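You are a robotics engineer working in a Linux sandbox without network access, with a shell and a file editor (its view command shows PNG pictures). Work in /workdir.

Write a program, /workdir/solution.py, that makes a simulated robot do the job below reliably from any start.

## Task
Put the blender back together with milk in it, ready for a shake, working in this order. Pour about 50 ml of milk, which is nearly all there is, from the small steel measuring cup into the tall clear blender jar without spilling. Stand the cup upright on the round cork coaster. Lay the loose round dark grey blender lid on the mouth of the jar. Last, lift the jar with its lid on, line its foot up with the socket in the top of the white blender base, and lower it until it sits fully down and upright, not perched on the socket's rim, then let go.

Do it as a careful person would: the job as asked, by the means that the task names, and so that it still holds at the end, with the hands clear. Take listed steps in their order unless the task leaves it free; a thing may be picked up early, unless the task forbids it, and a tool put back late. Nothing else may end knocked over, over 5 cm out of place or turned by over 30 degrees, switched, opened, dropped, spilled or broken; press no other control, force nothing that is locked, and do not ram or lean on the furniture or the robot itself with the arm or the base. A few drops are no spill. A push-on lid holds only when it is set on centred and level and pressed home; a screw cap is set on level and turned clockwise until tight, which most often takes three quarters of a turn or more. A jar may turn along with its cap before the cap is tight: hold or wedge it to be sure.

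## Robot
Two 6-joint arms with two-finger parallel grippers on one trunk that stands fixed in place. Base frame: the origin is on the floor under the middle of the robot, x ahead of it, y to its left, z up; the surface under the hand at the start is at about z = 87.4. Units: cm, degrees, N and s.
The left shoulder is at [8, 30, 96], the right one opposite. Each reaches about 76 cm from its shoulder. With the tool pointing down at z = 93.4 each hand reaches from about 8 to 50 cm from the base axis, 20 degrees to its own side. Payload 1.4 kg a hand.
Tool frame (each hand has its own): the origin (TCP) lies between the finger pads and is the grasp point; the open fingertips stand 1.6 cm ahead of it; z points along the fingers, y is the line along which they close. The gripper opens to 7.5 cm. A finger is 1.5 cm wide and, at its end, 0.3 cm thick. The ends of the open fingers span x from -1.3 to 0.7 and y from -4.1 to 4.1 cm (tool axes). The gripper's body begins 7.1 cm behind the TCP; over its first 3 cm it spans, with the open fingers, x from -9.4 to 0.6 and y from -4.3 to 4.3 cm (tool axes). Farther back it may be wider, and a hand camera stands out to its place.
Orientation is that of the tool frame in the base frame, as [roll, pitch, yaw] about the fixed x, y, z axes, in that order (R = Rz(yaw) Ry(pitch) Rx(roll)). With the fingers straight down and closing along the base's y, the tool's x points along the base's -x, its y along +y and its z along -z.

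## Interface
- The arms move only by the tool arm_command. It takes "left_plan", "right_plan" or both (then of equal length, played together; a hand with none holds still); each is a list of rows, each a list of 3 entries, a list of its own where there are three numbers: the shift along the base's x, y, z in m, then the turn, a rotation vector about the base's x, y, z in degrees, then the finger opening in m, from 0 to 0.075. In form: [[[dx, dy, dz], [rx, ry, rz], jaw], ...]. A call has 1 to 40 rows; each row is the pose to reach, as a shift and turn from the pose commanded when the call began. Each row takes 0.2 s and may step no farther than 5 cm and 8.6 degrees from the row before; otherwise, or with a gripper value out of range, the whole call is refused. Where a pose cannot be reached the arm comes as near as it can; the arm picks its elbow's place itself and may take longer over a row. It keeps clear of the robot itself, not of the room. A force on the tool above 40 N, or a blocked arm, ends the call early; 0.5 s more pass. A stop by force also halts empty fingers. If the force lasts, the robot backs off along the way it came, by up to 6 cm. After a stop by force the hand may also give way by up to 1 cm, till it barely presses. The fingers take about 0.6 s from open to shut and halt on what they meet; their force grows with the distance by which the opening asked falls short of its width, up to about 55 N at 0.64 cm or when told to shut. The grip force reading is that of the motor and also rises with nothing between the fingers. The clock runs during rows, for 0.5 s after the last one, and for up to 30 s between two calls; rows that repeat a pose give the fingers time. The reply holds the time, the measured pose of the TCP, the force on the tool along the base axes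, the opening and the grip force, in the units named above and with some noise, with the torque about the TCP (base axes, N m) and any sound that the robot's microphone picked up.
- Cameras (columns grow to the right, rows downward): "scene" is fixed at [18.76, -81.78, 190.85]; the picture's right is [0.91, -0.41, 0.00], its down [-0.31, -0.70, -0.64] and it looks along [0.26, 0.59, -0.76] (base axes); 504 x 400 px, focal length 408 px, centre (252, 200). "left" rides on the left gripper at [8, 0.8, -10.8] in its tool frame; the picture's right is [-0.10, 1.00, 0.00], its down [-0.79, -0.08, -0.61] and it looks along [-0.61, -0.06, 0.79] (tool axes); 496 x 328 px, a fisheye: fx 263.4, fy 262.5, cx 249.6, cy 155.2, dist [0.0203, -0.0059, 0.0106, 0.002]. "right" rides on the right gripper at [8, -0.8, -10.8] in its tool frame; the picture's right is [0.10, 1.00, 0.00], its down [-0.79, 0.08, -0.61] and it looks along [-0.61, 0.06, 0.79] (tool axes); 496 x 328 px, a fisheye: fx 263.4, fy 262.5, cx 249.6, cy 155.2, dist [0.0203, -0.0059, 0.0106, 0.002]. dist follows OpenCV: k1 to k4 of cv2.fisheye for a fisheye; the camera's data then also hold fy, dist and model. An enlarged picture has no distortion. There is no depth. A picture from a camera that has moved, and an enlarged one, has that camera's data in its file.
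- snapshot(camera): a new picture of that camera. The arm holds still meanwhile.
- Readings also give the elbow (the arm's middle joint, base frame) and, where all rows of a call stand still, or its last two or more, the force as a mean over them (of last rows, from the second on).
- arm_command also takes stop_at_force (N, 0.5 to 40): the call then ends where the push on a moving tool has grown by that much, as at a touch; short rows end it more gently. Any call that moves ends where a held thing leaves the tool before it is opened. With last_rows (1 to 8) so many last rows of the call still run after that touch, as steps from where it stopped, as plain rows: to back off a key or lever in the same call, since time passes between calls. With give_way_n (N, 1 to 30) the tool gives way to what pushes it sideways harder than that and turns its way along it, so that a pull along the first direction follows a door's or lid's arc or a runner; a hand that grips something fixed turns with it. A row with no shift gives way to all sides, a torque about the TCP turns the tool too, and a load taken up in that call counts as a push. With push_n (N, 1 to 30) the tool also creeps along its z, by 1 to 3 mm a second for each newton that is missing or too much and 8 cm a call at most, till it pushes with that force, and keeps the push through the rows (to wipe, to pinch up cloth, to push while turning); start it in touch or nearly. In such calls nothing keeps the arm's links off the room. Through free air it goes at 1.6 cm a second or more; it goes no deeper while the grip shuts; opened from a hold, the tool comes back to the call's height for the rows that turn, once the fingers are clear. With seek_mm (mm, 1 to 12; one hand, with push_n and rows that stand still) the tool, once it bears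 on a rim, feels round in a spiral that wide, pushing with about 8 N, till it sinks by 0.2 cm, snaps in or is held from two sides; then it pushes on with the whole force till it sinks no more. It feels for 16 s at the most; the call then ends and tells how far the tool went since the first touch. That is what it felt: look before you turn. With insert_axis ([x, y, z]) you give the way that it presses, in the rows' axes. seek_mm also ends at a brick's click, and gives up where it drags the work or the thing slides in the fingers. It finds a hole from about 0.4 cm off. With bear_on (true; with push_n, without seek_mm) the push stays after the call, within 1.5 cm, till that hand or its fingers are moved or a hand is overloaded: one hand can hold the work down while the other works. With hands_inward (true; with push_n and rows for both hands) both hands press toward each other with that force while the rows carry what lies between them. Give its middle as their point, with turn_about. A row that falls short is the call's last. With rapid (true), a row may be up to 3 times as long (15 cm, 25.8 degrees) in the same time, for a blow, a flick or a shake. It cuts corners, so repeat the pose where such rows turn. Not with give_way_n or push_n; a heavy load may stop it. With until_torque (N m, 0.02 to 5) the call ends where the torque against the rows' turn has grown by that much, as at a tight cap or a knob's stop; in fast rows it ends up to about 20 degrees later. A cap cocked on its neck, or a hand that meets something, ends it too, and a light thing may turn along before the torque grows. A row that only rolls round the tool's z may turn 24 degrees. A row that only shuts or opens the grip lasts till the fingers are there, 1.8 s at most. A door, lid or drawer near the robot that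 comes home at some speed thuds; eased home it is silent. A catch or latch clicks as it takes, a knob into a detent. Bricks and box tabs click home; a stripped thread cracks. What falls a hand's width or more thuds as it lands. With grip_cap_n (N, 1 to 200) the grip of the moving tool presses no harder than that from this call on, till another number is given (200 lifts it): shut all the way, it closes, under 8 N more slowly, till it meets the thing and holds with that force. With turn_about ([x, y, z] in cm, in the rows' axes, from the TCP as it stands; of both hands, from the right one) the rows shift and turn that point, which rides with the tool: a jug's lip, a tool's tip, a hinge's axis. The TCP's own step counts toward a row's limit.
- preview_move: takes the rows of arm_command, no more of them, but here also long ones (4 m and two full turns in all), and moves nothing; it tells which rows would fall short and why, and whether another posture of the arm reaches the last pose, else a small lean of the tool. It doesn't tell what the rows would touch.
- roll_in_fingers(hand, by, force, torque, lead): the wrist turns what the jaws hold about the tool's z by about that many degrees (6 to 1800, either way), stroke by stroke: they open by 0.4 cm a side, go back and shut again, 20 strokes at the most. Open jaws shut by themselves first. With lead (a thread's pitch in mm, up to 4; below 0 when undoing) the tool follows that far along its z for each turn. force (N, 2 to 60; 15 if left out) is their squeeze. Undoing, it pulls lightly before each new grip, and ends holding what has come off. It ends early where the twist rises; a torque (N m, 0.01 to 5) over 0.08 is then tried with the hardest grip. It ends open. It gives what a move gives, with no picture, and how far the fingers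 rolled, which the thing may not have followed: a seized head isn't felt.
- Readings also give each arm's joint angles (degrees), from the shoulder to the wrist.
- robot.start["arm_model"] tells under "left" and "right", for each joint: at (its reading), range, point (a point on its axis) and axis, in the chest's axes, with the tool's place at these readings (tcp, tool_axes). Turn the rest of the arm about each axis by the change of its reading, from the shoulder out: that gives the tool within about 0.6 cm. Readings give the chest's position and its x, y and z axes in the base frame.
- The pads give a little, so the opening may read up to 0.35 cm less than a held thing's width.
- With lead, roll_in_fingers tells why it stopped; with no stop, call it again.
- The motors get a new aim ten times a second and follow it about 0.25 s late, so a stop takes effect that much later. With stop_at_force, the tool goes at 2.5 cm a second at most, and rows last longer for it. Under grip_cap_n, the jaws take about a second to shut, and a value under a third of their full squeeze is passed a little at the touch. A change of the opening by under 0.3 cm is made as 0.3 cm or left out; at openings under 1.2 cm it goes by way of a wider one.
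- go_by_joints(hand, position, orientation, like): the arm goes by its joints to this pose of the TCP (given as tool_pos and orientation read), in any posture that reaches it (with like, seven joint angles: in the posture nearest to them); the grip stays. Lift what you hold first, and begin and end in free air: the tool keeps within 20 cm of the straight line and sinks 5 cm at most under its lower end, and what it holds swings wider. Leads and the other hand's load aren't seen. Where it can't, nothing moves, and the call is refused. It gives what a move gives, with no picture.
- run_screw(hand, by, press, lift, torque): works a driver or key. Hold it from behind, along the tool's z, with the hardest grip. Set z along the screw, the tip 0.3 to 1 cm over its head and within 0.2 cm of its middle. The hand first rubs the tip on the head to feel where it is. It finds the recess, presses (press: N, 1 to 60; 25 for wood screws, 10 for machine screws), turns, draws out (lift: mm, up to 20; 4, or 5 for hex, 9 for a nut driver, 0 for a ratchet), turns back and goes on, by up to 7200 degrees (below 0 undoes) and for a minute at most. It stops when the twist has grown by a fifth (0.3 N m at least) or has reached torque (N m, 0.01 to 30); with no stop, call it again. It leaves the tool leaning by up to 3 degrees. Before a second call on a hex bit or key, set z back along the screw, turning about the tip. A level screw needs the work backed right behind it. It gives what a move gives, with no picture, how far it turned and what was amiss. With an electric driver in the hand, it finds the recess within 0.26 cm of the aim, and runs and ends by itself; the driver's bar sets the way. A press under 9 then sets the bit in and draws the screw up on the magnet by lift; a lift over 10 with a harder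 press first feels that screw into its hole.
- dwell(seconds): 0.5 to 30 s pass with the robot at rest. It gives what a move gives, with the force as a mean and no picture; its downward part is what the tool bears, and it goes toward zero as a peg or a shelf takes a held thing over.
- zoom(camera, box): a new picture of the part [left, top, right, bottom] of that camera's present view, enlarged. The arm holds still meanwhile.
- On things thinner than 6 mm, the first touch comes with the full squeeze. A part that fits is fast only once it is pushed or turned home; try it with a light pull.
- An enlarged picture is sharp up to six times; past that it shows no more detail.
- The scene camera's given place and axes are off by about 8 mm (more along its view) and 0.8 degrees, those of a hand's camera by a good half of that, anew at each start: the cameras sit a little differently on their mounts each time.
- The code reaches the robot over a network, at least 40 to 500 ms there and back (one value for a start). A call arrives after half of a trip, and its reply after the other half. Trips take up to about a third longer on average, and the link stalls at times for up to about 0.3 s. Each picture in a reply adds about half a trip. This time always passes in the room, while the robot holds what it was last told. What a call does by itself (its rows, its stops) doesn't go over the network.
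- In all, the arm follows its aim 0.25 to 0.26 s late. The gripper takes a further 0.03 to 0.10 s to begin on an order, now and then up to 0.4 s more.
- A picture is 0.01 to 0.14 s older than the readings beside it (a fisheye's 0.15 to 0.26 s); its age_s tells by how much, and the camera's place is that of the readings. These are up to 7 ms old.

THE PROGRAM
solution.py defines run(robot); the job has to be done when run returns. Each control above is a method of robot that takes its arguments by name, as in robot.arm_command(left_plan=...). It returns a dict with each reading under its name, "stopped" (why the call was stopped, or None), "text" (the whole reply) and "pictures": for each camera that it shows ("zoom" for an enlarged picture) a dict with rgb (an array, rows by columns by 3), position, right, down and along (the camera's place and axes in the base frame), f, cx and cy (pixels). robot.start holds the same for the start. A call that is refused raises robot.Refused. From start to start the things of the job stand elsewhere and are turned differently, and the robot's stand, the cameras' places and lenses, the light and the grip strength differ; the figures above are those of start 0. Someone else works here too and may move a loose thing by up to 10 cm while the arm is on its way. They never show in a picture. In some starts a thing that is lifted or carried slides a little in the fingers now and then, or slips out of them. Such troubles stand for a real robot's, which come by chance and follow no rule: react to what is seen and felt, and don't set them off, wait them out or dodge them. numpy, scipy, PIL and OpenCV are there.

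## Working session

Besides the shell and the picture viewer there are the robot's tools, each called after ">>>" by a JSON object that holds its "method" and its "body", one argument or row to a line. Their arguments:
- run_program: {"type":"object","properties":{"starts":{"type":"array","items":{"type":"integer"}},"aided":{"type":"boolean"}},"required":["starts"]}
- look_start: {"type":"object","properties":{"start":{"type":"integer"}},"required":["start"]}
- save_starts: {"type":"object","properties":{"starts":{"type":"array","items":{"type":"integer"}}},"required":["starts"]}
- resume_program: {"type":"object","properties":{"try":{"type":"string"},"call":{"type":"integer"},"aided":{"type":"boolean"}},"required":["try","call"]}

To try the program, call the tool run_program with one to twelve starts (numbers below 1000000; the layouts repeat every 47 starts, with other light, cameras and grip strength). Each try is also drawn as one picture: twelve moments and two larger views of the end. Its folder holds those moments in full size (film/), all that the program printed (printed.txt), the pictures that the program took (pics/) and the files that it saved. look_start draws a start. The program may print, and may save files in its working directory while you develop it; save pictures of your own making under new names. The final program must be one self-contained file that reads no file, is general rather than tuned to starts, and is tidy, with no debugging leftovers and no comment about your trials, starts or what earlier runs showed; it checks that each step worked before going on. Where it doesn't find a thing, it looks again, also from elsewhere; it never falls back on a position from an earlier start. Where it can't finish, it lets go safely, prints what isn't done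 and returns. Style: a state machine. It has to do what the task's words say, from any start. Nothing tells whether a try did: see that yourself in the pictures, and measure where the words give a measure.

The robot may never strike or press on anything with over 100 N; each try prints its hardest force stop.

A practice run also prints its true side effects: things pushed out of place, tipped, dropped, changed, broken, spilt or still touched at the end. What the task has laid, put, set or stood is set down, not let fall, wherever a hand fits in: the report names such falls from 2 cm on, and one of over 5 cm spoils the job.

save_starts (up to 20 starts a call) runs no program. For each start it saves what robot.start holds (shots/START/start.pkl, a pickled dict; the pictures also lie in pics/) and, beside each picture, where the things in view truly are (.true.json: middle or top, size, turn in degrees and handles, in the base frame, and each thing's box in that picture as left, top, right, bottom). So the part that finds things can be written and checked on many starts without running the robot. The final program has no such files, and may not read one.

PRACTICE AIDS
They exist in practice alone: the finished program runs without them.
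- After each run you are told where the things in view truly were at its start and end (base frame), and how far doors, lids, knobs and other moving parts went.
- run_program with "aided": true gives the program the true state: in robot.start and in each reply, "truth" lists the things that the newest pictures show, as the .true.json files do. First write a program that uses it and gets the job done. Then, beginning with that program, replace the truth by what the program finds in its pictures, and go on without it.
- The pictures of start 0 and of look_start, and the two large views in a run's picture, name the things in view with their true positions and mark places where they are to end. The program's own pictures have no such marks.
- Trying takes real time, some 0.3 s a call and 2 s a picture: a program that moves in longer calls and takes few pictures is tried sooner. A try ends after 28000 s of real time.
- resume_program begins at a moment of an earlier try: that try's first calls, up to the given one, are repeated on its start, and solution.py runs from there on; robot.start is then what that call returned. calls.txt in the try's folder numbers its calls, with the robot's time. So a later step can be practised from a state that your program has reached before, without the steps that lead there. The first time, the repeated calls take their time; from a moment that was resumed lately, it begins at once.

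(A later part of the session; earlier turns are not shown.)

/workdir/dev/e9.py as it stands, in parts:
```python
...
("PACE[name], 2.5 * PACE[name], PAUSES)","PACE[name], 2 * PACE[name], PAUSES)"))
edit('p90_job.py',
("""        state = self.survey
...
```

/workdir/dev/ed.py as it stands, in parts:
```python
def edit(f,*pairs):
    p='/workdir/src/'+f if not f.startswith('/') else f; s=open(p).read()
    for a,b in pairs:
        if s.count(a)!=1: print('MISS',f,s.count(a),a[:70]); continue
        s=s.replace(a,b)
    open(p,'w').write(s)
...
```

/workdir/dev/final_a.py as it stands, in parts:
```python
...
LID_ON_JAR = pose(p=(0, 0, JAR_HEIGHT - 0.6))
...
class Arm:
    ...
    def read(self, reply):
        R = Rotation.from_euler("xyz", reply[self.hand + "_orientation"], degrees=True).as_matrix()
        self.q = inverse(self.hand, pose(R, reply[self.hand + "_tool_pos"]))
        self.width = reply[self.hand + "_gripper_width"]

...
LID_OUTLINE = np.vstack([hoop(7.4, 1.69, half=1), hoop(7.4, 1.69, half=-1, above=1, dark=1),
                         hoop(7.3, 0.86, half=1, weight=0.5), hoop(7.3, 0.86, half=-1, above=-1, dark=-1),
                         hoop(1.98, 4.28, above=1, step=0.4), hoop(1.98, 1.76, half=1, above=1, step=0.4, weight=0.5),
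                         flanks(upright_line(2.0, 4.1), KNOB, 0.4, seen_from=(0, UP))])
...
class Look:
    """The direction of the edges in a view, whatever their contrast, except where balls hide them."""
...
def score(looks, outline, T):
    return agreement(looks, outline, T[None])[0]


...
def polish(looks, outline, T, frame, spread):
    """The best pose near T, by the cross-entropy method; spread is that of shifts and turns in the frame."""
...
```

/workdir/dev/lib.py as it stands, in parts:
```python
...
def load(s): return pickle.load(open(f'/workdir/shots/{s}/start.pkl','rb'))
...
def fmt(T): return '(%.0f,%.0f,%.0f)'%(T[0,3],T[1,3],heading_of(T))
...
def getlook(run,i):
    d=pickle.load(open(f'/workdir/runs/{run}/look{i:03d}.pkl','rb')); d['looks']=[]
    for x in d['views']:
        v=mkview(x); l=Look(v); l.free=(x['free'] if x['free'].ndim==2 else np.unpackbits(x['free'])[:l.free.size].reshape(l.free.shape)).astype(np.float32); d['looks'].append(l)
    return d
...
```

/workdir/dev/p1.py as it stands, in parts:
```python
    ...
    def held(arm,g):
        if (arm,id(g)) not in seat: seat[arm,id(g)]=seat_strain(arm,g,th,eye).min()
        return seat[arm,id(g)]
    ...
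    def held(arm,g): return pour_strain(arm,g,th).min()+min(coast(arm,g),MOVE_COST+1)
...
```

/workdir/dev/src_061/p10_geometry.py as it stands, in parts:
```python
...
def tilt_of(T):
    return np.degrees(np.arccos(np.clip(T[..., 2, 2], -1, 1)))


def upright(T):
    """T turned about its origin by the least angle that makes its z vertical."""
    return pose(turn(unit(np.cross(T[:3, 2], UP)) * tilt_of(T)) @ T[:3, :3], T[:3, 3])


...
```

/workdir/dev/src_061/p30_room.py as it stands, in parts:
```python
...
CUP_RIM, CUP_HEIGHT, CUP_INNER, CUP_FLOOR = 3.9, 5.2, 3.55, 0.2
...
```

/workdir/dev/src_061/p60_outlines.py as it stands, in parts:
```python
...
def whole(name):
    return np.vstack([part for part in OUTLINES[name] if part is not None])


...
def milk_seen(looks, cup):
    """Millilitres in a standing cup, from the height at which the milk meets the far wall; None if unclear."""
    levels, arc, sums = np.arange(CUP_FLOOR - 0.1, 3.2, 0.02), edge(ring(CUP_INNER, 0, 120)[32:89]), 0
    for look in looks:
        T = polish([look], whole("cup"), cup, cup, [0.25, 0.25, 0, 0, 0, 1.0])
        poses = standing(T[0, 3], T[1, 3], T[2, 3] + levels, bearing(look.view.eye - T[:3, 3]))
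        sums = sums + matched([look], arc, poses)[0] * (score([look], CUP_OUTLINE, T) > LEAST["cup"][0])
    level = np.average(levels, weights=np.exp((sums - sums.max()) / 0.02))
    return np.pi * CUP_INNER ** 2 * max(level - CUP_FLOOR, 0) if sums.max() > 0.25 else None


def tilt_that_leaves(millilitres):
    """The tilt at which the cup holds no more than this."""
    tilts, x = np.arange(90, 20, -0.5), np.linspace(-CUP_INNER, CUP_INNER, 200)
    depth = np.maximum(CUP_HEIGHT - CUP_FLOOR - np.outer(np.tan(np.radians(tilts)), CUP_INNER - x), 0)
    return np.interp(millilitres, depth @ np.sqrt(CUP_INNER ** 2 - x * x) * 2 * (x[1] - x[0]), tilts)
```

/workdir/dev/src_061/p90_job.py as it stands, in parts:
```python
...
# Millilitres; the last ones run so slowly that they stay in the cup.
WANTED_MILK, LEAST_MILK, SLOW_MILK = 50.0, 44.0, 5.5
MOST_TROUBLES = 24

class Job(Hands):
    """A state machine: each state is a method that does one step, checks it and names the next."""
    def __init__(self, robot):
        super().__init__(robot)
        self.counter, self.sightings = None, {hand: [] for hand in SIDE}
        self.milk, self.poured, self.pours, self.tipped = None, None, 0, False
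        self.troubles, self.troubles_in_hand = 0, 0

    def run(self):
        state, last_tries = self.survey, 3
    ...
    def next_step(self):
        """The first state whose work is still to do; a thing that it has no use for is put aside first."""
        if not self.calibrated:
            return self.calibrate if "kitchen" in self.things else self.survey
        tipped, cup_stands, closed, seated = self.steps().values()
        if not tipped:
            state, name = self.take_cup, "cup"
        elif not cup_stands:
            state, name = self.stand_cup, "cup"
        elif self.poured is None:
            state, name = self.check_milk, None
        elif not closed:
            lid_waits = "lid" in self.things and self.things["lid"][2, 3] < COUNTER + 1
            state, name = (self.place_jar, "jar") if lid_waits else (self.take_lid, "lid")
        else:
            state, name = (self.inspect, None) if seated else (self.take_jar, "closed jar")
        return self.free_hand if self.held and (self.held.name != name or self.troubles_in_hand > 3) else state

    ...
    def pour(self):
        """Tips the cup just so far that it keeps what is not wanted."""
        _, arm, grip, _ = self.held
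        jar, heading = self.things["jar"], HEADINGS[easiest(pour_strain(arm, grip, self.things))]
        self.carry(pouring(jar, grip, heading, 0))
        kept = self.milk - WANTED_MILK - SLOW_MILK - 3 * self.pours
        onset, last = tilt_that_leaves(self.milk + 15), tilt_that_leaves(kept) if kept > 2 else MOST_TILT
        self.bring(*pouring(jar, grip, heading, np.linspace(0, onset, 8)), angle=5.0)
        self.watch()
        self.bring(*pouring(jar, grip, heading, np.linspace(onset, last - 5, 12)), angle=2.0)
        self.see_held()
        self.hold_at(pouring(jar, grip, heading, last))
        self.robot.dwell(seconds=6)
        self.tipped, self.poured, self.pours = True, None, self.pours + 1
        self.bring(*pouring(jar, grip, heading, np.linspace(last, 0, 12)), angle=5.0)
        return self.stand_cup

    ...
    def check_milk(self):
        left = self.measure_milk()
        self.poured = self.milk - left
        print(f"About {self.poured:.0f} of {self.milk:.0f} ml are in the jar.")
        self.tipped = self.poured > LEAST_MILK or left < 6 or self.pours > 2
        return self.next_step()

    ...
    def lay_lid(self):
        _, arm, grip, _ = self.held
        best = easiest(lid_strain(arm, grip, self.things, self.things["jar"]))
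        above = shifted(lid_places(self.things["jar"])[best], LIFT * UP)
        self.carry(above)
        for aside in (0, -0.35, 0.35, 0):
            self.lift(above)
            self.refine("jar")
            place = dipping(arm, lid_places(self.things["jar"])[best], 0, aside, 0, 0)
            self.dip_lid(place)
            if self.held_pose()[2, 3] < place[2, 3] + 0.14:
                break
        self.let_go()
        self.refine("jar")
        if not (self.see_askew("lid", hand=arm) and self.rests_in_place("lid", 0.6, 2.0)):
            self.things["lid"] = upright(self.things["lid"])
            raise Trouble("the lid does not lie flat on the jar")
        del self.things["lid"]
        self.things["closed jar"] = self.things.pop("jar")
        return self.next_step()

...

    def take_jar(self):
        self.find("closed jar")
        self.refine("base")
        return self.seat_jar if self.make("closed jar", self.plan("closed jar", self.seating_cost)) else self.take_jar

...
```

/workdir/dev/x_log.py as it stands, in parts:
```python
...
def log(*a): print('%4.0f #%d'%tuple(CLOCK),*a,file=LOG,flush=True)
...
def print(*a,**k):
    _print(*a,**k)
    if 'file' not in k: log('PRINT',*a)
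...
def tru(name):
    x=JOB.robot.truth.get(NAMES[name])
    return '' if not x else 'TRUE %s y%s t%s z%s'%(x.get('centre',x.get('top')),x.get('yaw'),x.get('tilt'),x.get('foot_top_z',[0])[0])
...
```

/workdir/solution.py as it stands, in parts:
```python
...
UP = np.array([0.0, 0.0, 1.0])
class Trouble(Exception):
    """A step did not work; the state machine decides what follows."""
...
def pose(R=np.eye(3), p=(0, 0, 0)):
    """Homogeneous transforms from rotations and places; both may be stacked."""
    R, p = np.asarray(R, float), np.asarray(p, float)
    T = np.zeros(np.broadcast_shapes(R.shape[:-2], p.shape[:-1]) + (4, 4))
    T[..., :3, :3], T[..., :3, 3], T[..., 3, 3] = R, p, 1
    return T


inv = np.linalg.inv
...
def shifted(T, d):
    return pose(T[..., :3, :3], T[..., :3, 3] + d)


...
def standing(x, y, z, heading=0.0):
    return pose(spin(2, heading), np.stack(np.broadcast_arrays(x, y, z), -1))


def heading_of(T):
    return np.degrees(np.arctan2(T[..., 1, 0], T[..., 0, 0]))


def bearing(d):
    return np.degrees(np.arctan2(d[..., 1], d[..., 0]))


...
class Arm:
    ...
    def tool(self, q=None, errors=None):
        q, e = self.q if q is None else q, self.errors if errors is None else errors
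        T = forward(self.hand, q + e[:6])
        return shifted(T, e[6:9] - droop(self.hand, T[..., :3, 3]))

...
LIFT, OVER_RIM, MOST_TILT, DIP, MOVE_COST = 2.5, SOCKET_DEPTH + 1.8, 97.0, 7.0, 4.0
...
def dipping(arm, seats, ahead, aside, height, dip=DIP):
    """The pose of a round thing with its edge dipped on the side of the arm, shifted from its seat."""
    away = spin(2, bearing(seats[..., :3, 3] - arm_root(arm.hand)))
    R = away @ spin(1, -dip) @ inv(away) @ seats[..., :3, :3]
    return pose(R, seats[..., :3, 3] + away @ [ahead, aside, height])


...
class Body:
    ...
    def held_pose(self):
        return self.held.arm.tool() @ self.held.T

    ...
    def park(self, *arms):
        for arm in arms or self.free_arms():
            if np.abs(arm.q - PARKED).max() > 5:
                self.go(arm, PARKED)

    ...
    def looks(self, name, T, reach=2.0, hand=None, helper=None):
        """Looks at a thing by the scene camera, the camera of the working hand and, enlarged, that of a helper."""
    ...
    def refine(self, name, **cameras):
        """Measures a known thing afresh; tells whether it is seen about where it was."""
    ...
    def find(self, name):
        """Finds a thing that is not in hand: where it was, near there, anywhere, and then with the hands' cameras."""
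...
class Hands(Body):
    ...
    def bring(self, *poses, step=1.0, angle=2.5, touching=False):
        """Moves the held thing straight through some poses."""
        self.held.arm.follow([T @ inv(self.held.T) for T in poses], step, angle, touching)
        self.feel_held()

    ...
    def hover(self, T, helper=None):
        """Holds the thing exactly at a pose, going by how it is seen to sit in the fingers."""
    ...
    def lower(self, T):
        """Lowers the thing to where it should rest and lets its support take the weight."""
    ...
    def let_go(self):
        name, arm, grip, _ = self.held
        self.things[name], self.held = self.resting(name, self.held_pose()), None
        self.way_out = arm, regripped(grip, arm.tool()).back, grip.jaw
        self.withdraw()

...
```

```bash
cd /workdir; grep -h "see_askew lid" runs/05[4-9]*/log.txt runs/06*/log.txt | cut -c1-170 | head -70; grep -n "CUP_FLOOR" src/*.py
```

```text
 536 #325 see_askew lid True (49.68,-18.13,112.34 h-0.0 t0.8) d [-0.02 -0.06 -0.46] [0.55 0.32] TRUE [48.4, -18.5, 114.9] y-88.0 t0 z112.8 L62
 486 #308 see_askew lid True (47.64,-18.26,112.60 h-0.0 t0.6) d [ 0.06 -0.08 -0.2 ] [0.31 0.32] TRUE [47.1, -18.2, 114.9] y-120.0 t0 z112.8 L59
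 420 #297 see_askew lid True (45.38,-7.93,112.60 h-0.0 t0.2) d [ 0.08 -0.2  -0.2 ] [0.52 0.33] TRUE [44.3, -8.4, 114.9] y-75.0 t0 z112.8 L48
 477 #371 see_askew lid True (44.92,-12.01,112.71 h-0.0 t0.8) d [ 0.19 -0.25 -0.09] [0.25 0.37] TRUE [44.5, -12.4, 114.9] y-79.0 t0 z112.8 L70
 477 #337 see_askew lid True (45.13,-7.92,112.59 h0.0 t0.8) d [ 0.01 -0.18 -0.21] [0.56 0.21] TRUE [44.3, -8.2, 114.9] y-149.0 t0 z112.8 L58
 506 #359 see_askew lid True (44.55,-10.34,112.73 h-0.0 t0.2) d [ 0.1   0.08 -0.07] [0.24 0.29] TRUE [43.9, -10.7, 114.9] y-175.0 t0 z112.8 L66
 516 #350 see_askew lid True (44.15,8.25,112.72 h-0.0 t0.2) d [ 0.01 -0.15 -0.08] [0.68 0.24] TRUE [44.5, 7.6, 114.9] y-165.0 t0 z112.8 L57
 439 #298 see_askew lid True (43.76,-8.39,112.39 h-0.0 t0.6) d [ 0.04 -0.07 -0.41] [0.58 0.33] TRUE [43.1, -8.5, 114.9] y-150.0 t0 z112.8 L47
 451 #303 see_askew lid True (42.00,-6.94,112.66 h-0.0 t0.9) d [ 0.09  0.15 -0.14] [0.49 0.41] TRUE [42.2, -7.2, 114.9] y-73.0 t0 z112.8 L49
 555 #379 see_askew lid True (44.44,-12.66,112.69 h0.0 t0.3) d [-0.06 -0.13 -0.11] [0.54 0.29] TRUE [44.3, -13.0, 114.9] y-103.0 t0 z112.8 L63
 422 #299 see_askew lid True (45.07,-8.24,112.71 h-0.0 t0.3) d [ 0.02 -0.13 -0.09] [0.56 0.33] TRUE [43.8, -8.3, 114.9] y-105.0 t0 z112.8 L47
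 534 #413 see_askew lid True (45.08,-12.68,112.61 h0.0 t0.6) d [ 0.09 -0.27 -0.19] [0.31 0.42] TRUE [44.2, -12.9, 114.9] y-61.0 t0 z112.8 L71
 525 #389 see_askew lid True (45.62,-7.54,112.44 h0.0 t0.1) d [ 0.13 -0.16 -0.36] [0.62 0.35] TRUE [44.1, -8.0, 114.9] y-106.0 t0 z112.8 L67
 539 #355 see_askew lid True (43.50,-8.54,112.89 h-0.0 t2.4) d [-0.03 -0.14  0.09] [0.36 0.26] TRUE [43.8, -9.0, 115.2] y-123.0 t3 z112.7 L56
 620 #413 see_askew lid True (43.54,-8.46,112.79 h-0.0 t0.2) d [-0.21 -0.   -0.01] [0.34 0.34] TRUE [44.0, -8.8, 114.9] y-113.0 t0 z112.8 L67
 389 #300 see_askew lid True (42.51,-13.25,112.60 h-0.0 t0.3) d [ 0.09 -0.06 -0.2 ] [0.24 0.41] TRUE [42.9, -13.1, 114.9] y-108.0 t0 z112.8 L50
 489 #356 see_askew lid True (43.55,-8.00,112.71 h0.0 t0.5) d [ 0.09 -0.12 -0.09] [0.4  0.27] TRUE [44.0, -8.6, 114.9] y-77.0 t0 z112.8 L62
 425 #287 see_askew lid True (44.74,-8.11,112.71 h-0.0 t0.6) d [-0.01  0.15 -0.09] [0.56 0.34] TRUE [44.3, -8.5, 114.9] y-76.0 t0 z112.8 L49
 443 #284 see_askew lid True (42.15,-8.69,112.69 h-0.0 t0.3) d [ 0.11 -0.11 -0.11] [0.68 0.35] TRUE [42.4, -9.1, 114.9] y-80.0 t0 z112.8 L49
 746 #431 see_askew lid True (44.95,-7.00,112.79 h0.0 t0.9) d [-0.02  0.02 -0.01] [0.51 0.16] TRUE [44.4, -8.0, 114.9] y-153.0 t0 z112.8 L74
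 541 #306 see_askew lid True (43.91,-12.75,112.62 h0.0 t0.3) d [ 0.13 -0.1  -0.18] [0.53 0.33] TRUE [43.8, -13.0, 114.9] y-76.0 t0 z112.8 L48
 422 #253 see_askew lid True (43.99,-2.18,112.75 h-0.0 t0.3) d [ 0.11 -0.06 -0.05] [0.73 0.32] TRUE [44.0, -2.8, 114.9] y-68.0 t0 z112.8 L42
 612 #334 see_askew lid True (43.94,-8.64,112.65 h0.0 t0.6) d [ 0.12 -0.03 -0.15] [0.66 0.2 ] TRUE [44.1, -8.9, 114.9] y-103.0 t0 z112.8 L58
 572 #419 see_askew lid True (43.34,-8.05,112.80 h-0.0 t0.2) d [ 0.03  0.06 -0.  ] [0.43 0.3 ] TRUE [43.8, -8.6, 114.9] y-106.0 t0 z112.8 L81
 511 #313 see_askew lid True (44.78,-7.11,112.86 h0.0 t0.1) d [-0.02  0.04  0.06] [0.52 0.25] TRUE [44.4, -7.5, 114.9] y-148.0 t0 z112.8 L53
 468 #318 see_askew lid True (48.30,-17.36,112.45 h-0.0 t0.4) d [-0.03 -0.07 -0.35] [0.18 0.32] TRUE [48.4, -18.0, 114.9] y-179.0 t0 z112.8 L53
 606 #384 see_askew lid True (44.55,-7.42,112.88 h-0.0 t0.4) d [0.01 0.08 0.08] [0.45 0.3 ] TRUE [44.5, -7.9, 114.9] y-75.0 t0 z112.8 L68
 597 #439 see_askew lid True (44.24,-12.78,112.56 h0.0 t0.8) d [ 0.12 -0.08 -0.24] [0.43 0.27] TRUE [44.2, -13.1, 114.9] y-110.0 t0 z112.8 L75
 587 #351 see_askew lid True (44.85,-8.76,112.52 h0.0 t0.2) d [ 0.17  0.06 -0.28] [0.41 0.38] TRUE [44.1, -8.8, 114.9] y-75.0 t0 z112.8 L60
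 634 #344 see_askew lid True (44.70,-17.41,112.64 h0.0 t0.1) d [ 0.   -0.2  -0.16] [0.6  0.29] TRUE [44.4, -17.8, 114.9] y-88.0 t0 z112.8 L61
 428 #299 see_askew lid True (45.00,-13.54,112.60 h0.0 t0.4) d [ 0.05 -0.14 -0.2 ] [0.32 0.37] TRUE [43.9, -13.5, 114.9] y-95.0 t0 z112.8 L53
 496 #334 see_askew lid True (45.50,-8.39,112.64 h-0.0 t0.7) d [ 0.05 -0.02 -0.16] [0.6  0.18] TRUE [44.2, -8.6, 114.9] y-72.0 t0 z112.8 L56
 389 #266 see_askew lid True (44.83,-8.59,112.62 h0.0 t0.6) d [ 0.05 -0.02 -0.18] [0.67 0.28] TRUE [43.2, -9.2, 114.9] y-76.0 t0 z112.8 L45
 550 #398 see_askew lid True (44.71,-6.93,112.83 h-0.0 t0.3) d [0.07 0.08 0.03] [0.47 0.36] TRUE [44.3, -7.3, 114.9] y-76.0 t0 z112.8 L67
 500 #382 see_askew lid True (44.13,-7.77,112.72 h0.0 t0.1) d [ 0.12  0.1  -0.08] [0.5  0.34] TRUE [44.2, -8.0, 114.9] y-106.0 t0 z112.8 L79
 702 #461 see_askew lid True (45.14,-12.48,112.58 h0.0 t0.1) d [ 0.05 -0.14 -0.22] [0.65 0.34] TRUE [44.1, -13.0, 114.9] y-146.0 t0 z112.8 L82
 476 #332 see_askew lid True (44.56,-8.01,112.70 h0.0 t0.8) d [ 0.1   0.01 -0.1 ] [0.66 0.29] TRUE [44.0, -8.4, 114.9] y-67.0 t0 z112.8 L56
 766 #419 see_askew lid True (44.91,-8.36,112.69 h0.0 t0.3) d [ 0.08 -0.05 -0.11] [0.56 0.37] TRUE [44.2, -8.7, 114.9] y-104.0 t0 z112.8 L78
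 458 #337 see_askew lid True (48.39,-17.30,112.72 h0.0 t0.2) d [-0.02 -0.07 -0.08] [0.42 0.3 ] TRUE [48.5, -17.9, 114.9] y-168.0 t0 z112.8 L60
1094 #805 see_askew lid True (45.31,-17.27,113.27 h-0.0 t1.7) d [-0.19 -0.31  0.47] [0.36 0.16] TRUE [44.5, -17.1, 114.9] y150.0 t0 z112.8 L195
 467 #349 see_askew lid True (42.72,9.66,112.60 h-0.0 t0.1) d [ 0.01 -0.17 -0.2 ] [0.63 0.25] TRUE [42.7, 9.5, 114.9] y-121.0 t0 z112.8 L62
 606 #369 see_askew lid True (45.27,-8.97,112.66 h-0.0 t0.6) d [ 0.14  0.03 -0.14] [0.35 0.38] TRUE [44.0, -8.8, 114.9] y-104.0 t0 z112.8 L67
 546 #338 see_askew lid True (48.21,-17.17,112.53 h0.0 t0.1) d [ 0.03  0.02 -0.27] [0.47 0.38] TRUE [48.4, -17.9, 114.9] y-92.0 t0 z112.8 L63
 688 #406 see_askew lid True (42.94,-8.65,112.70 h-0.0 t0.3) d [ 0.13 -0.03 -0.1 ] [0.58 0.35] TRUE [42.5, -8.7, 114.9] y-78.0 t0 z112.8 L82
 422 #255 see_askew lid True (46.84,-9.45,112.62 h0.0 t0.2) d [ 0.1  -0.02 -0.18] [0.51 0.42] TRUE [46.9, -10.0, 114.9] y-107.0 t0 z112.8 L44
 478 #370 see_askew lid True (44.45,-7.95,112.74 h0.0 t0.6) d [ 0.03  0.06 -0.06] [0.6  0.37] TRUE [44.3, -7.8, 114.9] y-76.0 t0 z112.8 L67
 525 #354 see_askew lid True (44.88,-6.96,112.58 h-0.0 t0.2) d [ 0.25 -0.02 -0.22] [0.46 0.35] TRUE [44.3, -7.5, 114.9] y-149.0 t0 z112.8 L65
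 654 #454 see_askew lid True (45.22,-17.68,113.17 h0.0 t1.0) d [-0.1  -0.3   0.37] [0.41 0.17] TRUE [44.3, -17.6, 114.9] y-167.0 t0 z112.8 L84
 640 #381 see_askew lid True (48.88,-19.04,112.55 h0.0 t1.3) d [ 0.01  0.26 -0.25] [0.33 0.32] TRUE [48.0, -18.9, 114.9] y-136.0 t0 z112.8 L77
 615 #352 see_askew lid True (43.20,-8.78,112.49 h0.0 t0.4) d [ 0.06  0.09 -0.31] [0.47 0.32] TRUE [42.7, -9.0, 114.9] y-120.0 t0 z112.8 L70
 486 #333 see_askew lid True (49.08,-18.13,112.44 h0.0 t1.0) d [ 0.   -0.21 -0.36] [0.55 0.19] TRUE [48.3, -18.4, 114.9] y-135.0 t0 z112.8 L64
 456 #305 see_askew lid True (43.69,-8.82,112.62 h-0.0 t0.5) d [ 0.05  0.2  -0.18] [0.36 0.36] TRUE [43.5, -8.9, 114.9] y-118.0 t0 z112.8 L55
 469 #342 see_askew lid True (48.07,-18.76,112.70 h0.0 t0.8) d [-0.02 -0.11 -0.1 ] [0.57 0.28] TRUE [47.6, -19.0, 114.9] y-138.0 t0 z112.8 L72
 466 #297 see_askew lid True (44.96,-7.27,112.60 h-0.0 t0.7) d [ 0.    0.03 -0.2 ] [0.17 0.38] TRUE [44.2, -7.6, 114.9] y-120.0 t0 z112.8 L54
 590 #330 see_askew lid True (49.00,-23.72,112.65 h-0.0 t0.2) d [-0.   -0.05 -0.15] [0.38 0.37] TRUE [47.8, -23.7, 114.9] y-151.0 t0 z112.8 L67
 424 #279 see_askew lid True (45.47,-7.41,112.44 h-0.0 t0.2) d [ 0.1  -0.12 -0.36] [0.62 0.31] TRUE [44.2, -7.9, 114.9] y-148.0 t0 z112.8 L51
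 605 #344 see_askew lid True (44.23,-6.91,112.73 h-0.0 t0.2) d [ 0.23 -0.07 -0.07] [0.33 0.31] TRUE [44.4, -7.6, 114.9] y-149.0 t0 z112.8 L62
 475 #346 see_askew lid True (44.78,-8.29,112.54 h0.0 t0.2) d [ 0.02 -0.04 -0.26] [0.61 0.13] TRUE [43.8, -8.4, 114.9] y-146.0 t0 z112.8 L62
src/p30_room.py:6:CUP_RIM, CUP_HEIGHT, CUP_INNER, CUP_FLOOR = 3.9, 5.2, 3.55, 0.2
src/p60_outlines.py:217:    levels, arc, sums = np.arange(CUP_FLOOR - 0.1, 3.2, 0.02), edge(ring(CUP_INNER, 0, 120)[32:89]), 0
src/p60_outlines.py:223:    return np.pi * CUP_INNER ** 2 * max(level - CUP_FLOOR, 0) if sums.max() > 0.25 else None
src/p60_outlines.py:229:    depth = np.maximum(CUP_HEIGHT - CUP_FLOOR - np.outer(np.tan(np.radians(tilts)), CUP_INNER - x), 0)
```

```bash
cd /workdir; cat > dev/lid3.py <<'E'
exec(open('/workdir/dev/lib.py').read())
from multiprocessing import Pool
import re
def job(a):
    run,kind,i,tr=a; d=getlook(run,i); L=d['looks'][:1]
    if kind=='refine':
        L=[Look(L[0].view)]
    jar=upright(d['T']); lid=jar@LID_ON_JAR
    D=polish(L,LID_OUTLINE,lid,lid,[0.2,0.2,0.1,2,2,0])
    return run,kind,tilt_of(D),score(L,LID_OUTLINE,D),score(L,LID_OUTLINE,lid),tr
if __name__=='__main__':
    jobs=[]
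    for f in sorted(glob.glob('/workdir/runs/05[4-9]*/log.txt')+glob.glob('/workdir/runs/06*/log.txt')):
        t=open(f).read(); run=f.split('/')[-2]
        tr=(re.findall(r'see_askew lid .*TRUE (\[.*?\]) y\S+ (t\d+)',t) or [''])[-1]
        for kind,pick in (('refine',0),('see_askew',-1)):
            m=re.findall(kind+r' closed jar True.* L(\d+)',t)
            if m and os.path.exists(f[:-7]+'look%03d.pkl'%int(m[pick])): jobs.append((run,kind,int(m[pick]),tr))
    with Pool(2) as p: R=p.map(job,jobs)
    for kind in ('refine','see_askew'):
        r=[x for x in R if x[1]==kind]; print(kind,len(r),np.sort([round(x[2],1) for x in r]))
        for x in r:
            if x[2]>1.4: print('  ',x[0],'%.1f %.2f %.2f'%x[2:5],x[5])
E
time python3 dev/lid3.py; sed -n '/^def upright/,/^$/p;/^def standing/,/^$/p;/^def tilt_of/,/^$/p' src/p10_geometry.py
```

```text
refine 57 [0.1 0.1 0.1 0.1 0.2 0.2 0.2 0.2 0.2 0.3 0.3 0.3 0.3 0.3 0.4 0.4 0.4 0.4 0.4 0.4 0.4 0.4 0.4 0.5 0.5 0.5 0.5 0.5 0.5 0.5 0.6 0.6 0.6 0.6 0.6 0.7 0.7 0.7 0.7 0.7 0.8 0.9
 0.9 0.9 1.  1.1 1.1 1.1 1.1 1.1 1.2 1.2 1.2 1.2 1.5 2.7 2.9]
   054_start471 2.7 0.43 0.39 ('[47.1, -18.2, 114.9]', 't0')
   060_start497 2.9 0.50 0.46 ('[44.1, -8.8, 114.9]', 't0')
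   061_start509 1.5 0.47 0.42 ('[44.0, -8.8, 114.9]', 't0')
see_askew 57 [0.  0.1 0.1 0.1 0.1 0.1 0.1 0.1 0.2 0.2 0.2 0.2 0.2 0.2 0.2 0.2 0.3 0.3 0.3 0.3 0.4 0.4 0.4 0.4 0.5 0.5 0.5 0.5 0.5 0.6 0.6 0.7 0.7 0.7 0.8 0.9 1.  1.  1.2 1.2 1.3 1.3
 1.3 1.3 1.4 1.4 1.6 1.7 1.7 1.8 1.8 1.8 1.8 1.8 2.1 2.4 2.8]
   054_start470 1.4 0.56 0.33 ('[48.4, -18.5, 114.9]', 't0')
   054_start474 1.8 0.37 0.21 ('[44.3, -8.2, 114.9]', 't0')
   054_start477 1.6 0.29 0.21 ('[43.1, -8.5, 114.9]', 't0')
   054_start481 1.8 0.36 0.24 ('[43.8, -8.3, 114.9]', 't0')
   056_start489 1.7 0.42 0.20 ('[44.4, -8.0, 114.9]', 't0')
   060_start500 2.4 0.44 0.34 ('[44.2, -8.6, 114.9]', 't0')
   061_start505 2.1 0.37 0.25 ('[44.2, -8.7, 114.9]', 't0')
   061_start512 1.4 0.43 0.32 ('[46.9, -10.0, 114.9]', 't0')
   064_start514 1.8 0.33 0.14 ('[48.3, -18.4, 114.9]', 't0')
   064_start516 2.8 0.29 0.05 ('[47.6, -19.0, 114.9]', 't0')
   064_start518 1.8 0.56 0.39 ('[47.8, -23.7, 114.9]', 't0')
   064_start519 1.7 0.37 0.16 ('[44.2, -7.9, 114.9]', 't0')
   064_start521 1.8 0.34 0.26 ('[43.8, -8.4, 114.9]', 't0')
def standing(x, y, z, heading=0.0):
    return pose(spin(2, heading), np.stack(np.broadcast_arrays(x, y, z), -1))

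def tilt_of(T):
    return np.degrees(np.arccos(np.clip(T[..., 2, 2], -1, 1)))

def upright(T):
    """T turned about its origin by the least angle that makes its z vertical."""
    return pose(turn(unit(np.cross(T[:3, 2], UP)) * tilt_of(T)) @ T[:3, :3], T[:3, 3])

real	0m23.505s
user	0m42.156s
sys	0m1.219s
```

```bash
cd /workdir; cp -r src dev/src_066; python3 - <<'E'
import sys; sys.path.insert(0,'dev')
from ed import edit
edit('p30_room.py',("= 3.9, 5.2, 3.55, 0.2","= 3.9, 5.2, 3.55, 0.33"))
edit('p60_outlines.py',
("np.arange(CUP_FLOOR - 0.1, 3.2, 0.02)","np.arange(CUP_FLOOR - 0.2, 3.2, 0.02)"),
("""        poses = standing(T[0, 3], T[1, 3], T[2, 3] + levels, bearing(look.view.eye - T[:3, 3]))
""","""        # The rim shows as two lines; from a low guess the fit settles on the same one each time.
        frame = pose(look.view.T[:3, :3], T[:3, 3] + CUP_HEIGHT / 2 * UP)
        T = polish([look], whole("cup"), shifted(T, -0.25 * UP), frame, [0.1, 0.1, 1.0, 1.5, 1.5, 1.0])
        poses = T @ standing(0, 0, levels, bearing((look.view.eye - T[:3, 3]) @ T[:3, :3]))
"""))
edit('p90_job.py',
("= 50.0, 44.0, 5.5\nMOST_TROUBLES = 24","= 50.0, 44.0, 1.5\nMOST_TROUBLES, MOST_LAYS = 24, 4"),
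("""        self.troubles, self.troubles_in_hand = 0, 0

    def run""","""        self.lays, self.lid_checked = 0, False
        self.troubles, self.troubles_in_hand = 0, 0

    def run"""),
("""        else:
            state, name = (self.inspect, None)""","""        elif not self.lid_checked:
            state, name = self.check_lid, None
        else:
            state, name = (self.inspect, None)"""),
("tilt_that_leaves(self.milk + 15)","tilt_that_leaves(self.milk + 19)"),
("or left < 6 or","or left < 3 or"),
("""        self.let_go()
        self.refine("jar")
""","""        self.let_go()
        self.lays += 1
        self.refine("jar")
"""),
("""    def take_jar(self):
""",'''    def check_lid(self):
        """With the hands clear, looks whether an edge of the lid is perched on the jar's rim."""
        self.park()
        self.find("closed jar")
        jar = self.things["closed jar"]
        lid = jar @ LID_ON_JAR
        lid = polish(self.looks("closed jar", jar), LID_OUTLINE, lid, lid, [0.2, 0.2, 0.1, 2.0, 2.0, 0])
        if tilt_of(lid) > 2.2 and self.lays < MOST_LAYS:
            self.things.update(jar=self.things.pop("closed jar"), lid=standing(*lid[:3, 3]))
            raise Trouble("the lid is perched on the jar's rim")
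        self.lid_checked = True
        return self.next_step()

    def take_jar(self):
'''))
E
cat > dev/x_perch.py <<'E'

_dip=Job.dip_lid
def dip_lid(self,place):
    if self.lays==0:
        arm=self.held.arm; off=dipping(arm,place,0.45,0,0,0)
        self.hover(shifted(off,LIFT*UP)); self.bring(shifted(off,0.5*UP),step=0.3); self.lower(shifted(off,0.3*UP)); self.forced=True
        self.held=self.held._replace(T=inv(arm.tool())@standing(*self.held_pose()[:2,3],place[2,3],heading_of(place)))
        return
    return _dip(self,place)
Job.dip_lid=dip_lid
_rests=Job.rests_in_place
Job.rests_in_place=lambda s,n,w,l: True if n=='lid' and s.lays==1 else _rests(s,n,w,l)
_cl=Job.check_lid
def check_lid(self):
    global polish
    _p=polish
    def polish(L,o,*a):
        r=_p(L,o,*a)
        if o is LID_OUTLINE: log('CHECK LID',fmt(r),tru('lid'))
        return r
    try: return _cl(self)
    finally: polish=_p
Job.check_lid=check_lid
E
python3 - <<'E'
exec(open('/workdir/dev/lib.py').read())
import re
for m in (60,62,64): print(m,tilt_that_leaves(m-51.5),tilt_that_leaves(m+19))
R=pickle.load(open('/workdir/dev/fill4.pkl','rb'))
v=[]
for a,_ in R[:120:5]:
    d=getlook(a[0],a[1]); v.append((a[2],milk_seen(d['looks'],d['T'])))
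print(' '.join(f'{a:.0f}>{b:.1f}' if b is not None else f'{a:.0f}>None' for a,b in v))
E
bash dev/mk.sh "" x_perch.py; tail -30 solution.py | head -5
```

```text
60 76.39217210479157 39.39950244081422
62 74.37505299582766 38.80048887978566
64 72.50059068756529 38.21112591895124
62>62.5 1>0.0 67>61.5 4>1.8 67>61.1 12>5.6 65>63.8 67>63.3 38>71.4 15>10.3 66>60.8 7>3.3 64>63.8 11>3.4 67>61.1 66>61.8 68>63.4 26>22.1 64>61.3 18>10.2 70>60.6 15>11.3 69>62.7 18>13.3
    spy=Spy(robot)
    if not RESUME: JOB=Job(spy); return JOB.run()
    d=pickle.load(open(RESUME,'rb')); JOB=Job(spy) if 0 else Job.__new__(Job); JOB.robot=spy
    def made(cls,x): o=cls.__new__(cls); o.__dict__.update(x); return o
    JOB.arms=[made(Arm,dict(a,robot=spy)) for a in d.pop('_arms')]; JOB.scene=made(View,d.pop('_views')[0])
```

>>> {"method": "run_program", "body": {
  "starts": [1001,1011],
  "aided": true
}}

```text
start 1001: the program ran to its end; ended at 778 s after 568 calls; force stops 0; side effects: none; picture: runs/067_start1001/film.png
truly, at the start (base frame, cm): measuring cup middle [43.1, -29.9, 94.0], turned 179.0 degrees; blender jar middle [46.6, -16.4, 102.4], turned 6.0 degrees; cork coaster middle [41.8, 16.7, 91.6], turned -102.0 degrees; blender jar lid middle [50.0, -50.0, 93.5], turned -180.0 degrees; blender base jar seat top [76.5, -26.5, 104.9], turned -80.0 degrees; knotted salt sachet middle [47.5, 38.5, 95.5], turned 180.0 degrees; crumpled freezer bag middle [57.0, 54.0, 93.1], turned 180.0 degrees; small cutting board middle [56.0, 58.5, 91.6], turned -180.0 degrees; blender base dial middle [66.7, -28.2, 98.4], turned to 0.0 degrees (shut 0.0, open 140.0); kettle switch middle [69.4, -41.0, 95.2], turned to 0.0 degrees (shut 0.0, open 14.0); pot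 cupboard right door middle [39.9, 27.1, 48.7], turned to 0.0 degrees (shut 0.0, open 100.0); breakfast top drawer middle [57.8, -11.7, 70.4], slid to 0.0 (shut 0.0, open 40.0)
truly, at the end (base frame, cm): measuring cup middle [38.2, 14.5, 94.5], turned -150.0 degrees; blender jar middle [74.6, -28.3, 115.9], turned 45.0 degrees; cork coaster middle [41.9, 16.7, 91.6], turned -102.0 degrees; blender jar lid middle [76.5, -26.5, 128.4], turned -177.0 degrees; blender base jar seat top [76.5, -26.5, 104.9], turned -80.0 degrees; knotted salt sachet middle [47.5, 38.5, 95.5], turned 180.0 degrees; aluminium dutch pot middle [-7.3, -76.5, 97.7], turned -155.0 degrees; aluminium dutch pot lid middle [-7.3, -76.5, 104.8], turned -155.0 degrees; crumpled freezer bag middle [57.0, 54.0, 93.1], turned 180.0 degrees; small cutting board middle [56.0, 58.5, 91.6], turned -180.0 degrees
truly, parts that move: blender base dial turns from 0 (shut) to 140 (open) degrees: 0 at the start, 0 to 0 on the way, 0 at the end; kettle switch turns from 0 (shut) to 14 (open) degrees: 0 at the start, 0 to 0 on the way, 0 at the end; pot cupboard right door turns from 0 (shut) to 100 (open) degrees: 0 at the start, 0 to 0 on the way, 0 at the end; breakfast top drawer slides from 0 (shut) to 400 (open) mm: 0 at the start, 0 to 0 on the way, 0 at the end; coffee maker brew button slides from 0 (shut) to 3 (open) mm: -0 at the start, -0 to -0 on the way, -0 at the end; toaster cancel button slides from 0 (shut) to 2 (open) mm: -0 at the start, -0 to -0 on the way, -0 at the end; kettle lid turns from 0 (shut) to 82 (open) degrees: -0 at the start, -0 to -0 on the way, -0 at the end; toaster browning dial turns from 0 (shut) to 250 (open) degrees: 100 at the start, 100 to 100 on the way, 100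 at the end
About 50 of 63 ml are in the jar.
check_lid: the lid is perched on the jar's rim
lay_lid: the lid does not lie flat on the jar
The blender is ready.

start 1011: the program ran to its end; ended at 595 s after 465 calls; force stops 0; side effects: none; picture: runs/067_start1011/film.png
truly, at the start (base frame, cm): measuring cup middle [51.5, -30.7, 94.0], turned -173.0 degrees; blender jar middle [54.6, -15.0, 102.4], turned 180.0 degrees; cork coaster middle [45.4, 15.2, 91.6], turned -130.0 degrees; blender jar lid middle [50.0, -55.0, 93.5], turned -180.0 degrees; blender base jar seat top [76.5, -31.5, 104.9], turned -80.0 degrees; knotted salt sachet middle [47.5, 33.5, 95.5], turned 180.0 degrees; crumpled freezer bag middle [57.0, 49.0, 93.1], turned 180.0 degrees; small cutting board middle [56.0, 53.5, 91.6], turned -180.0 degrees; breakfast top drawer middle [57.8, -16.7, 70.4], slid to 0.0 (shut 0.0, open 40.0); blender base dial middle [66.7, -33.2, 98.4], turned to 0.0 degrees (shut 0.0, open 140.0); pot cupboard right door middle [39.9, 22.1, 48.7], turned to 0.0 degrees (shut 0.0, open 100.0); kettle switch middle [69.4, -46.0, 95.2], turned to 0.0 degrees (shut 0.0, open 14.0)
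truly, at the end (base frame, cm): measuring cup middle [41.9, 13.6, 94.5], turned -150.0 degrees; blender jar middle [74.5, -33.3, 115.9], turned 44.0 degrees; cork coaster middle [45.5, 15.4, 91.6], turned -131.0 degrees; blender jar lid middle [76.4, -31.5, 128.4], turned 174.0 degrees; blender base jar seat top [76.5, -31.5, 104.9], turned -80.0 degrees; knotted salt sachet middle [47.5, 33.5, 95.5], turned 180.0 degrees; small cutting board middle [56.0, 53.5, 91.6], turned -180.0 degrees; crumpled freezer bag middle [57.0, 49.0, 93.1], turned 180.0 degrees; aluminium dutch pot middle [-7.3, -81.5, 97.7], turned -155.0 degrees; aluminium dutch pot lid middle [-7.3, -81.5, 104.8], turned -155.0 degrees
truly, parts that move: breakfast top drawer slides from 0 (shut) to 400 (open) mm: 0 at the start, 0 to 0 on the way, 0 at the end; blender base dial turns from 0 (shut) to 140 (open) degrees: 0 at the start, 0 to 0 on the way, 0 at the end; pot cupboard right door turns from 0 (shut) to 100 (open) degrees: 0 at the start, 0 to 0 on the way, 0 at the end; kettle switch turns from 0 (shut) to 14 (open) degrees: 0 at the start, 0 to 0 on the way, 0 at the end; kettle lid turns from 0 (shut) to 82 (open) degrees: -0 at the start, -0 to -0 on the way, -0 at the end; toaster cancel button slides from 0 (shut) to 2 (open) mm: -0 at the start, -0 to -0 on the way, -0 at the end; coffee maker brew button slides from 0 (shut) to 3 (open) mm: -0 at the start, -0 to -0 on the way, -0 at the end; toaster browning dial turns from 0 (shut) to 250 (open) degrees: 100 at the start, 100 to 100 on the way, 100 at the end
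About 49 of 61 ml are in the jar.
lay_lid: the lid does not lie flat on the jar
The blender is ready.
```

```bash
cd /workdir; for s in 1001 1011; do echo == $s; grep -n "CHECK LID\|see_askew lid\|lowered\|PRINT\|== \|milk \|SOUND\|STOPPED" runs/067_start$s/log.txt | cut -c1-190 | sed -n '1,70p'; done
```

```text
== 1001
1:   0 #0 == survey real 0 cpu 0 pics 0
3:  12 #11 == calibrate real 15 cpu 2 pics 5
15: 144 #86 == take_cup real 169 cpu 51 pics 60
17: 148 #93 milk 63.3 [64.4, 62.9] L11
25: 180 #121 == pour real 214 cpu 57 pics 77
32: 228 #147 == stand_cup real 320 cpu 67 pics 94
39: 258 #171 lowered [0.06 0.14 0.12]
42: 265 #178 == check_milk real 376 cpu 77 pics 111
44: 278 #187 milk 13.0 [10.3, 13.3] L31
45: 278 #187 PRINT About 50 of 63 ml are in the jar.
46: 281 #188 == place_jar real 396 cpu 80 pics 118
55: 346 #243 lowered [-0.12 -0.17 -0.12]
57: 353 #249 == place_jar real 493 cpu 97 pics 136
60: 355 #251 == take_lid real 496 cpu 97 pics 137
67: 390 #276 == lay_lid real 535 cpu 102 pics 147
74: 423 #300 lowered [0.05 0.1  0.01]
76: 427 #306 see_askew lid True (48.49,-17.82,112.94 h0.0 t2.7) d [-0.18 -0.44  0.14] [0.44 0.24] TRUE [48.7, -17.9, 115.3] y-132.0 t5 z112.4 L51
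78: 435 #310 CHECK LID (48.68,-17.31,112.85 h-120.0 t4.3) TRUE [48.7, -17.9, 115.3] y-132.0 t5 z112.4
79: 435 #310 PRINT check_lid: the lid is perched on the jar's rim
80: 435 #310 == recover real 607 cpu 117 pics 168
81: 438 #312 == take_lid real 608 cpu 117 pics 169
88: 464 #335 == lay_lid real 641 cpu 121 pics 178
94: 493 #356 lowered [-0.14 -0.02  0.22]
98: 517 #372 lowered [ 0.22 -0.04  0.31]
102: 539 #386 lowered [ 0.04 -0.02  0.26]
106: 561 #399 lowered [-0.12 -0.09  0.32]
108: 566 #405 see_askew lid True (47.99,-17.85,112.78 h0.0 t2.3) d [-0.09 -0.14 -0.02] [0.38 0.29] TRUE [48.4, -17.9, 115.2] y-147.0 t4 z112.4 L72
109: 566 #405 PRINT lay_lid: the lid does not lie flat on the jar
110: 566 #405 == recover real 787 cpu 144 pics 207
111: 570 #407 == take_lid real 790 cpu 144 pics 208
118: 590 #426 == lay_lid real 817 cpu 148 pics 215
124: 620 #449 lowered [ 0.03  0.03 -0.16]
126: 625 #455 see_askew lid True (48.23,-17.45,112.54 h-0.0 t0.8) d [-0.03  0.11 -0.26] [0.52 0.24] TRUE [48.4, -17.8, 114.9] y-162.0 t0 z112.8 L83
128: 633 #459 CHECK LID (48.13,-17.68,112.78 h-119.9 t0.1) TRUE [48.4, -17.8, 114.9] y-162.0 t0 z112.8
129: 635 #460 == take_jar real 890 cpu 160 pics 232
136: 673 #490 == seat_jar real 941 cpu 167 pics 241
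146: 764 #561 == inspect real 1083 cpu 198 pics 268
150: 777 #568 PRINT The blender is ready.
== 1011
1:   0 #0 == survey real 0 cpu 0 pics 0
3:  12 #11 == calibrate real 13 cpu 2 pics 5
15: 143 #86 == take_cup real 171 cpu 54 pics 60
17: 146 #93 milk 61.0 [-1.0, 61.0] L11
25: 174 #117 == pour real 210 cpu 61 pics 77
32: 219 #143 == stand_cup real 313 cpu 71 pics 94
39: 248 #168 lowered [0.28 0.45 0.29]
42: 254 #175 == check_milk real 379 cpu 81 pics 111
44: 266 #184 milk 12.1 [12.6, 12.0] L31
45: 266 #184 PRINT About 49 of 61 ml are in the jar.
46: 269 #185 == place_jar real 400 cpu 85 pics 118
56: 338 #245 lowered [0.08 0.14 0.01]
59: 344 #252 == place_jar real 515 cpu 104 pics 141
62: 345 #254 == take_lid real 520 cpu 105 pics 142
69: 366 #275 == lay_lid real 574 cpu 109 pics 151
76: 397 #299 lowered [0.17 0.04 0.09]
78: 401 #305 see_askew lid False (49.43,-16.94,112.80 h0.0 t0.0) d [0. 0. 0.] [0.13 0.09] TRUE [48.8, -17.9, 115.3] y-137.0 t5 z112.4 L53
79: 401 #305 PRINT lay_lid: the lid does not lie flat on the jar
80: 401 #305 == recover real 683 cpu 122 pics 169
81: 404 #307 == take_lid real 689 cpu 122 pics 170
89: 437 #338 == lay_lid real 779 cpu 128 pics 181
95: 467 #363 lowered [-0.    0.02 -0.19]
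97: 471 #369 see_askew lid True (48.96,-17.19,112.65 h-0.0 t0.8) d [ 0.14 -0.11 -0.15] [0.14 0.38] TRUE [48.4, -18.0, 114.9] y-140.0 t0 z112.8 L65
99: 480 #373 CHECK LID (48.65,-17.05,112.82 h-89.5 t0.8) TRUE [48.4, -18.0, 114.9] y-140.0 t0 z112.8
100: 481 #374 == take_jar real 923 cpu 141 pics 198
107: 508 #399 == seat_jar real 980 cpu 147 pics 207
116: 581 #458 == inspect real 1100 cpu 177 pics 231
120: 594 #465 PRINT The blender is ready.
```

```bash
cd /workdir; cat src/p*.py > solution.py; python3 -m py_compile solution.py && echo compiled; cp solution.py dev/final_b.py; diff dev/final_a.py solution.py; grep -n "open(\|pickle\|truth\|log(" solution.py; awk 'length>120' solution.py | wc -l
```

```text
compiled
236c236
< CUP_RIM, CUP_HEIGHT, CUP_INNER, CUP_FLOOR = 3.9, 5.2, 3.55, 0.2
---
> CUP_RIM, CUP_HEIGHT, CUP_INNER, CUP_FLOOR = 3.9, 5.2, 3.55, 0.33
1001c1001
<     levels, arc, sums = np.arange(CUP_FLOOR - 0.1, 3.2, 0.02), edge(ring(CUP_INNER, 0, 120)[32:89]), 0
---
>     levels, arc, sums = np.arange(CUP_FLOOR - 0.2, 3.2, 0.02), edge(ring(CUP_INNER, 0, 120)[32:89]), 0
1004c1004,1007
<         poses = standing(T[0, 3], T[1, 3], T[2, 3] + levels, bearing(look.view.eye - T[:3, 3]))
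---
>         # The rim shows as two lines; from a low guess the fit settles on the same one each time.
>         frame = pose(look.view.T[:3, :3], T[:3, 3] + CUP_HEIGHT / 2 * UP)
>         T = polish([look], whole("cup"), shifted(T, -0.25 * UP), frame, [0.1, 0.1, 1.0, 1.5, 1.5, 1.0])
>         poses = T @ standing(0, 0, levels, bearing((look.view.eye - T[:3, 3]) @ T[:3, :3]))
1762,1763c1765,1766
< WANTED_MILK, LEAST_MILK, SLOW_MILK = 50.0, 44.0, 5.5
< MOST_TROUBLES = 24
---
> WANTED_MILK, LEAST_MILK, SLOW_MILK = 50.0, 44.0, 1.5
> MOST_TROUBLES, MOST_LAYS = 24, 4
1772a1776
>         self.lays, self.lid_checked = 0, False
1820a1825,1826
>         elif not self.lid_checked:
>             state, name = self.check_lid, None
1890c1896
<         onset, last = tilt_that_leaves(self.milk + 15), tilt_that_leaves(kept) if kept > 2 else MOST_TILT
---
>         onset, last = tilt_that_leaves(self.milk + 19), tilt_that_leaves(kept) if kept > 2 else MOST_TILT
1917c1923
<         self.tipped = self.poured > LEAST_MILK or left < 6 or self.pours > 2
---
>         self.tipped = self.poured > LEAST_MILK or left < 3 or self.pours > 2
1950a1957
>         self.lays += 1
1965a1973,1985
> 
>     def check_lid(self):
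>         """With the hands clear, looks whether an edge of the lid is perched on the jar's rim."""
>         self.park()
>         self.find("closed jar")
>         jar = self.things["closed jar"]
>         lid = jar @ LID_ON_JAR
>         lid = polish(self.looks("closed jar", jar), LID_OUTLINE, lid, lid, [0.2, 0.2, 0.1, 2.0, 2.0, 0])
>         if tilt_of(lid) > 2.2 and self.lays < MOST_LAYS:
>             self.things.update(jar=self.things.pop("closed jar"), lid=standing(*lid[:3, 3]))
>             raise Trouble("the lid is perched on the jar's rim")
>         self.lid_checked = True
>         return self.next_step()
696:        weight, log = seen.astype(np.float32), np.log(np.maximum(grey, 8))
881:        log = np.log(view.rgb.astype(np.float32) + 12)
0
```

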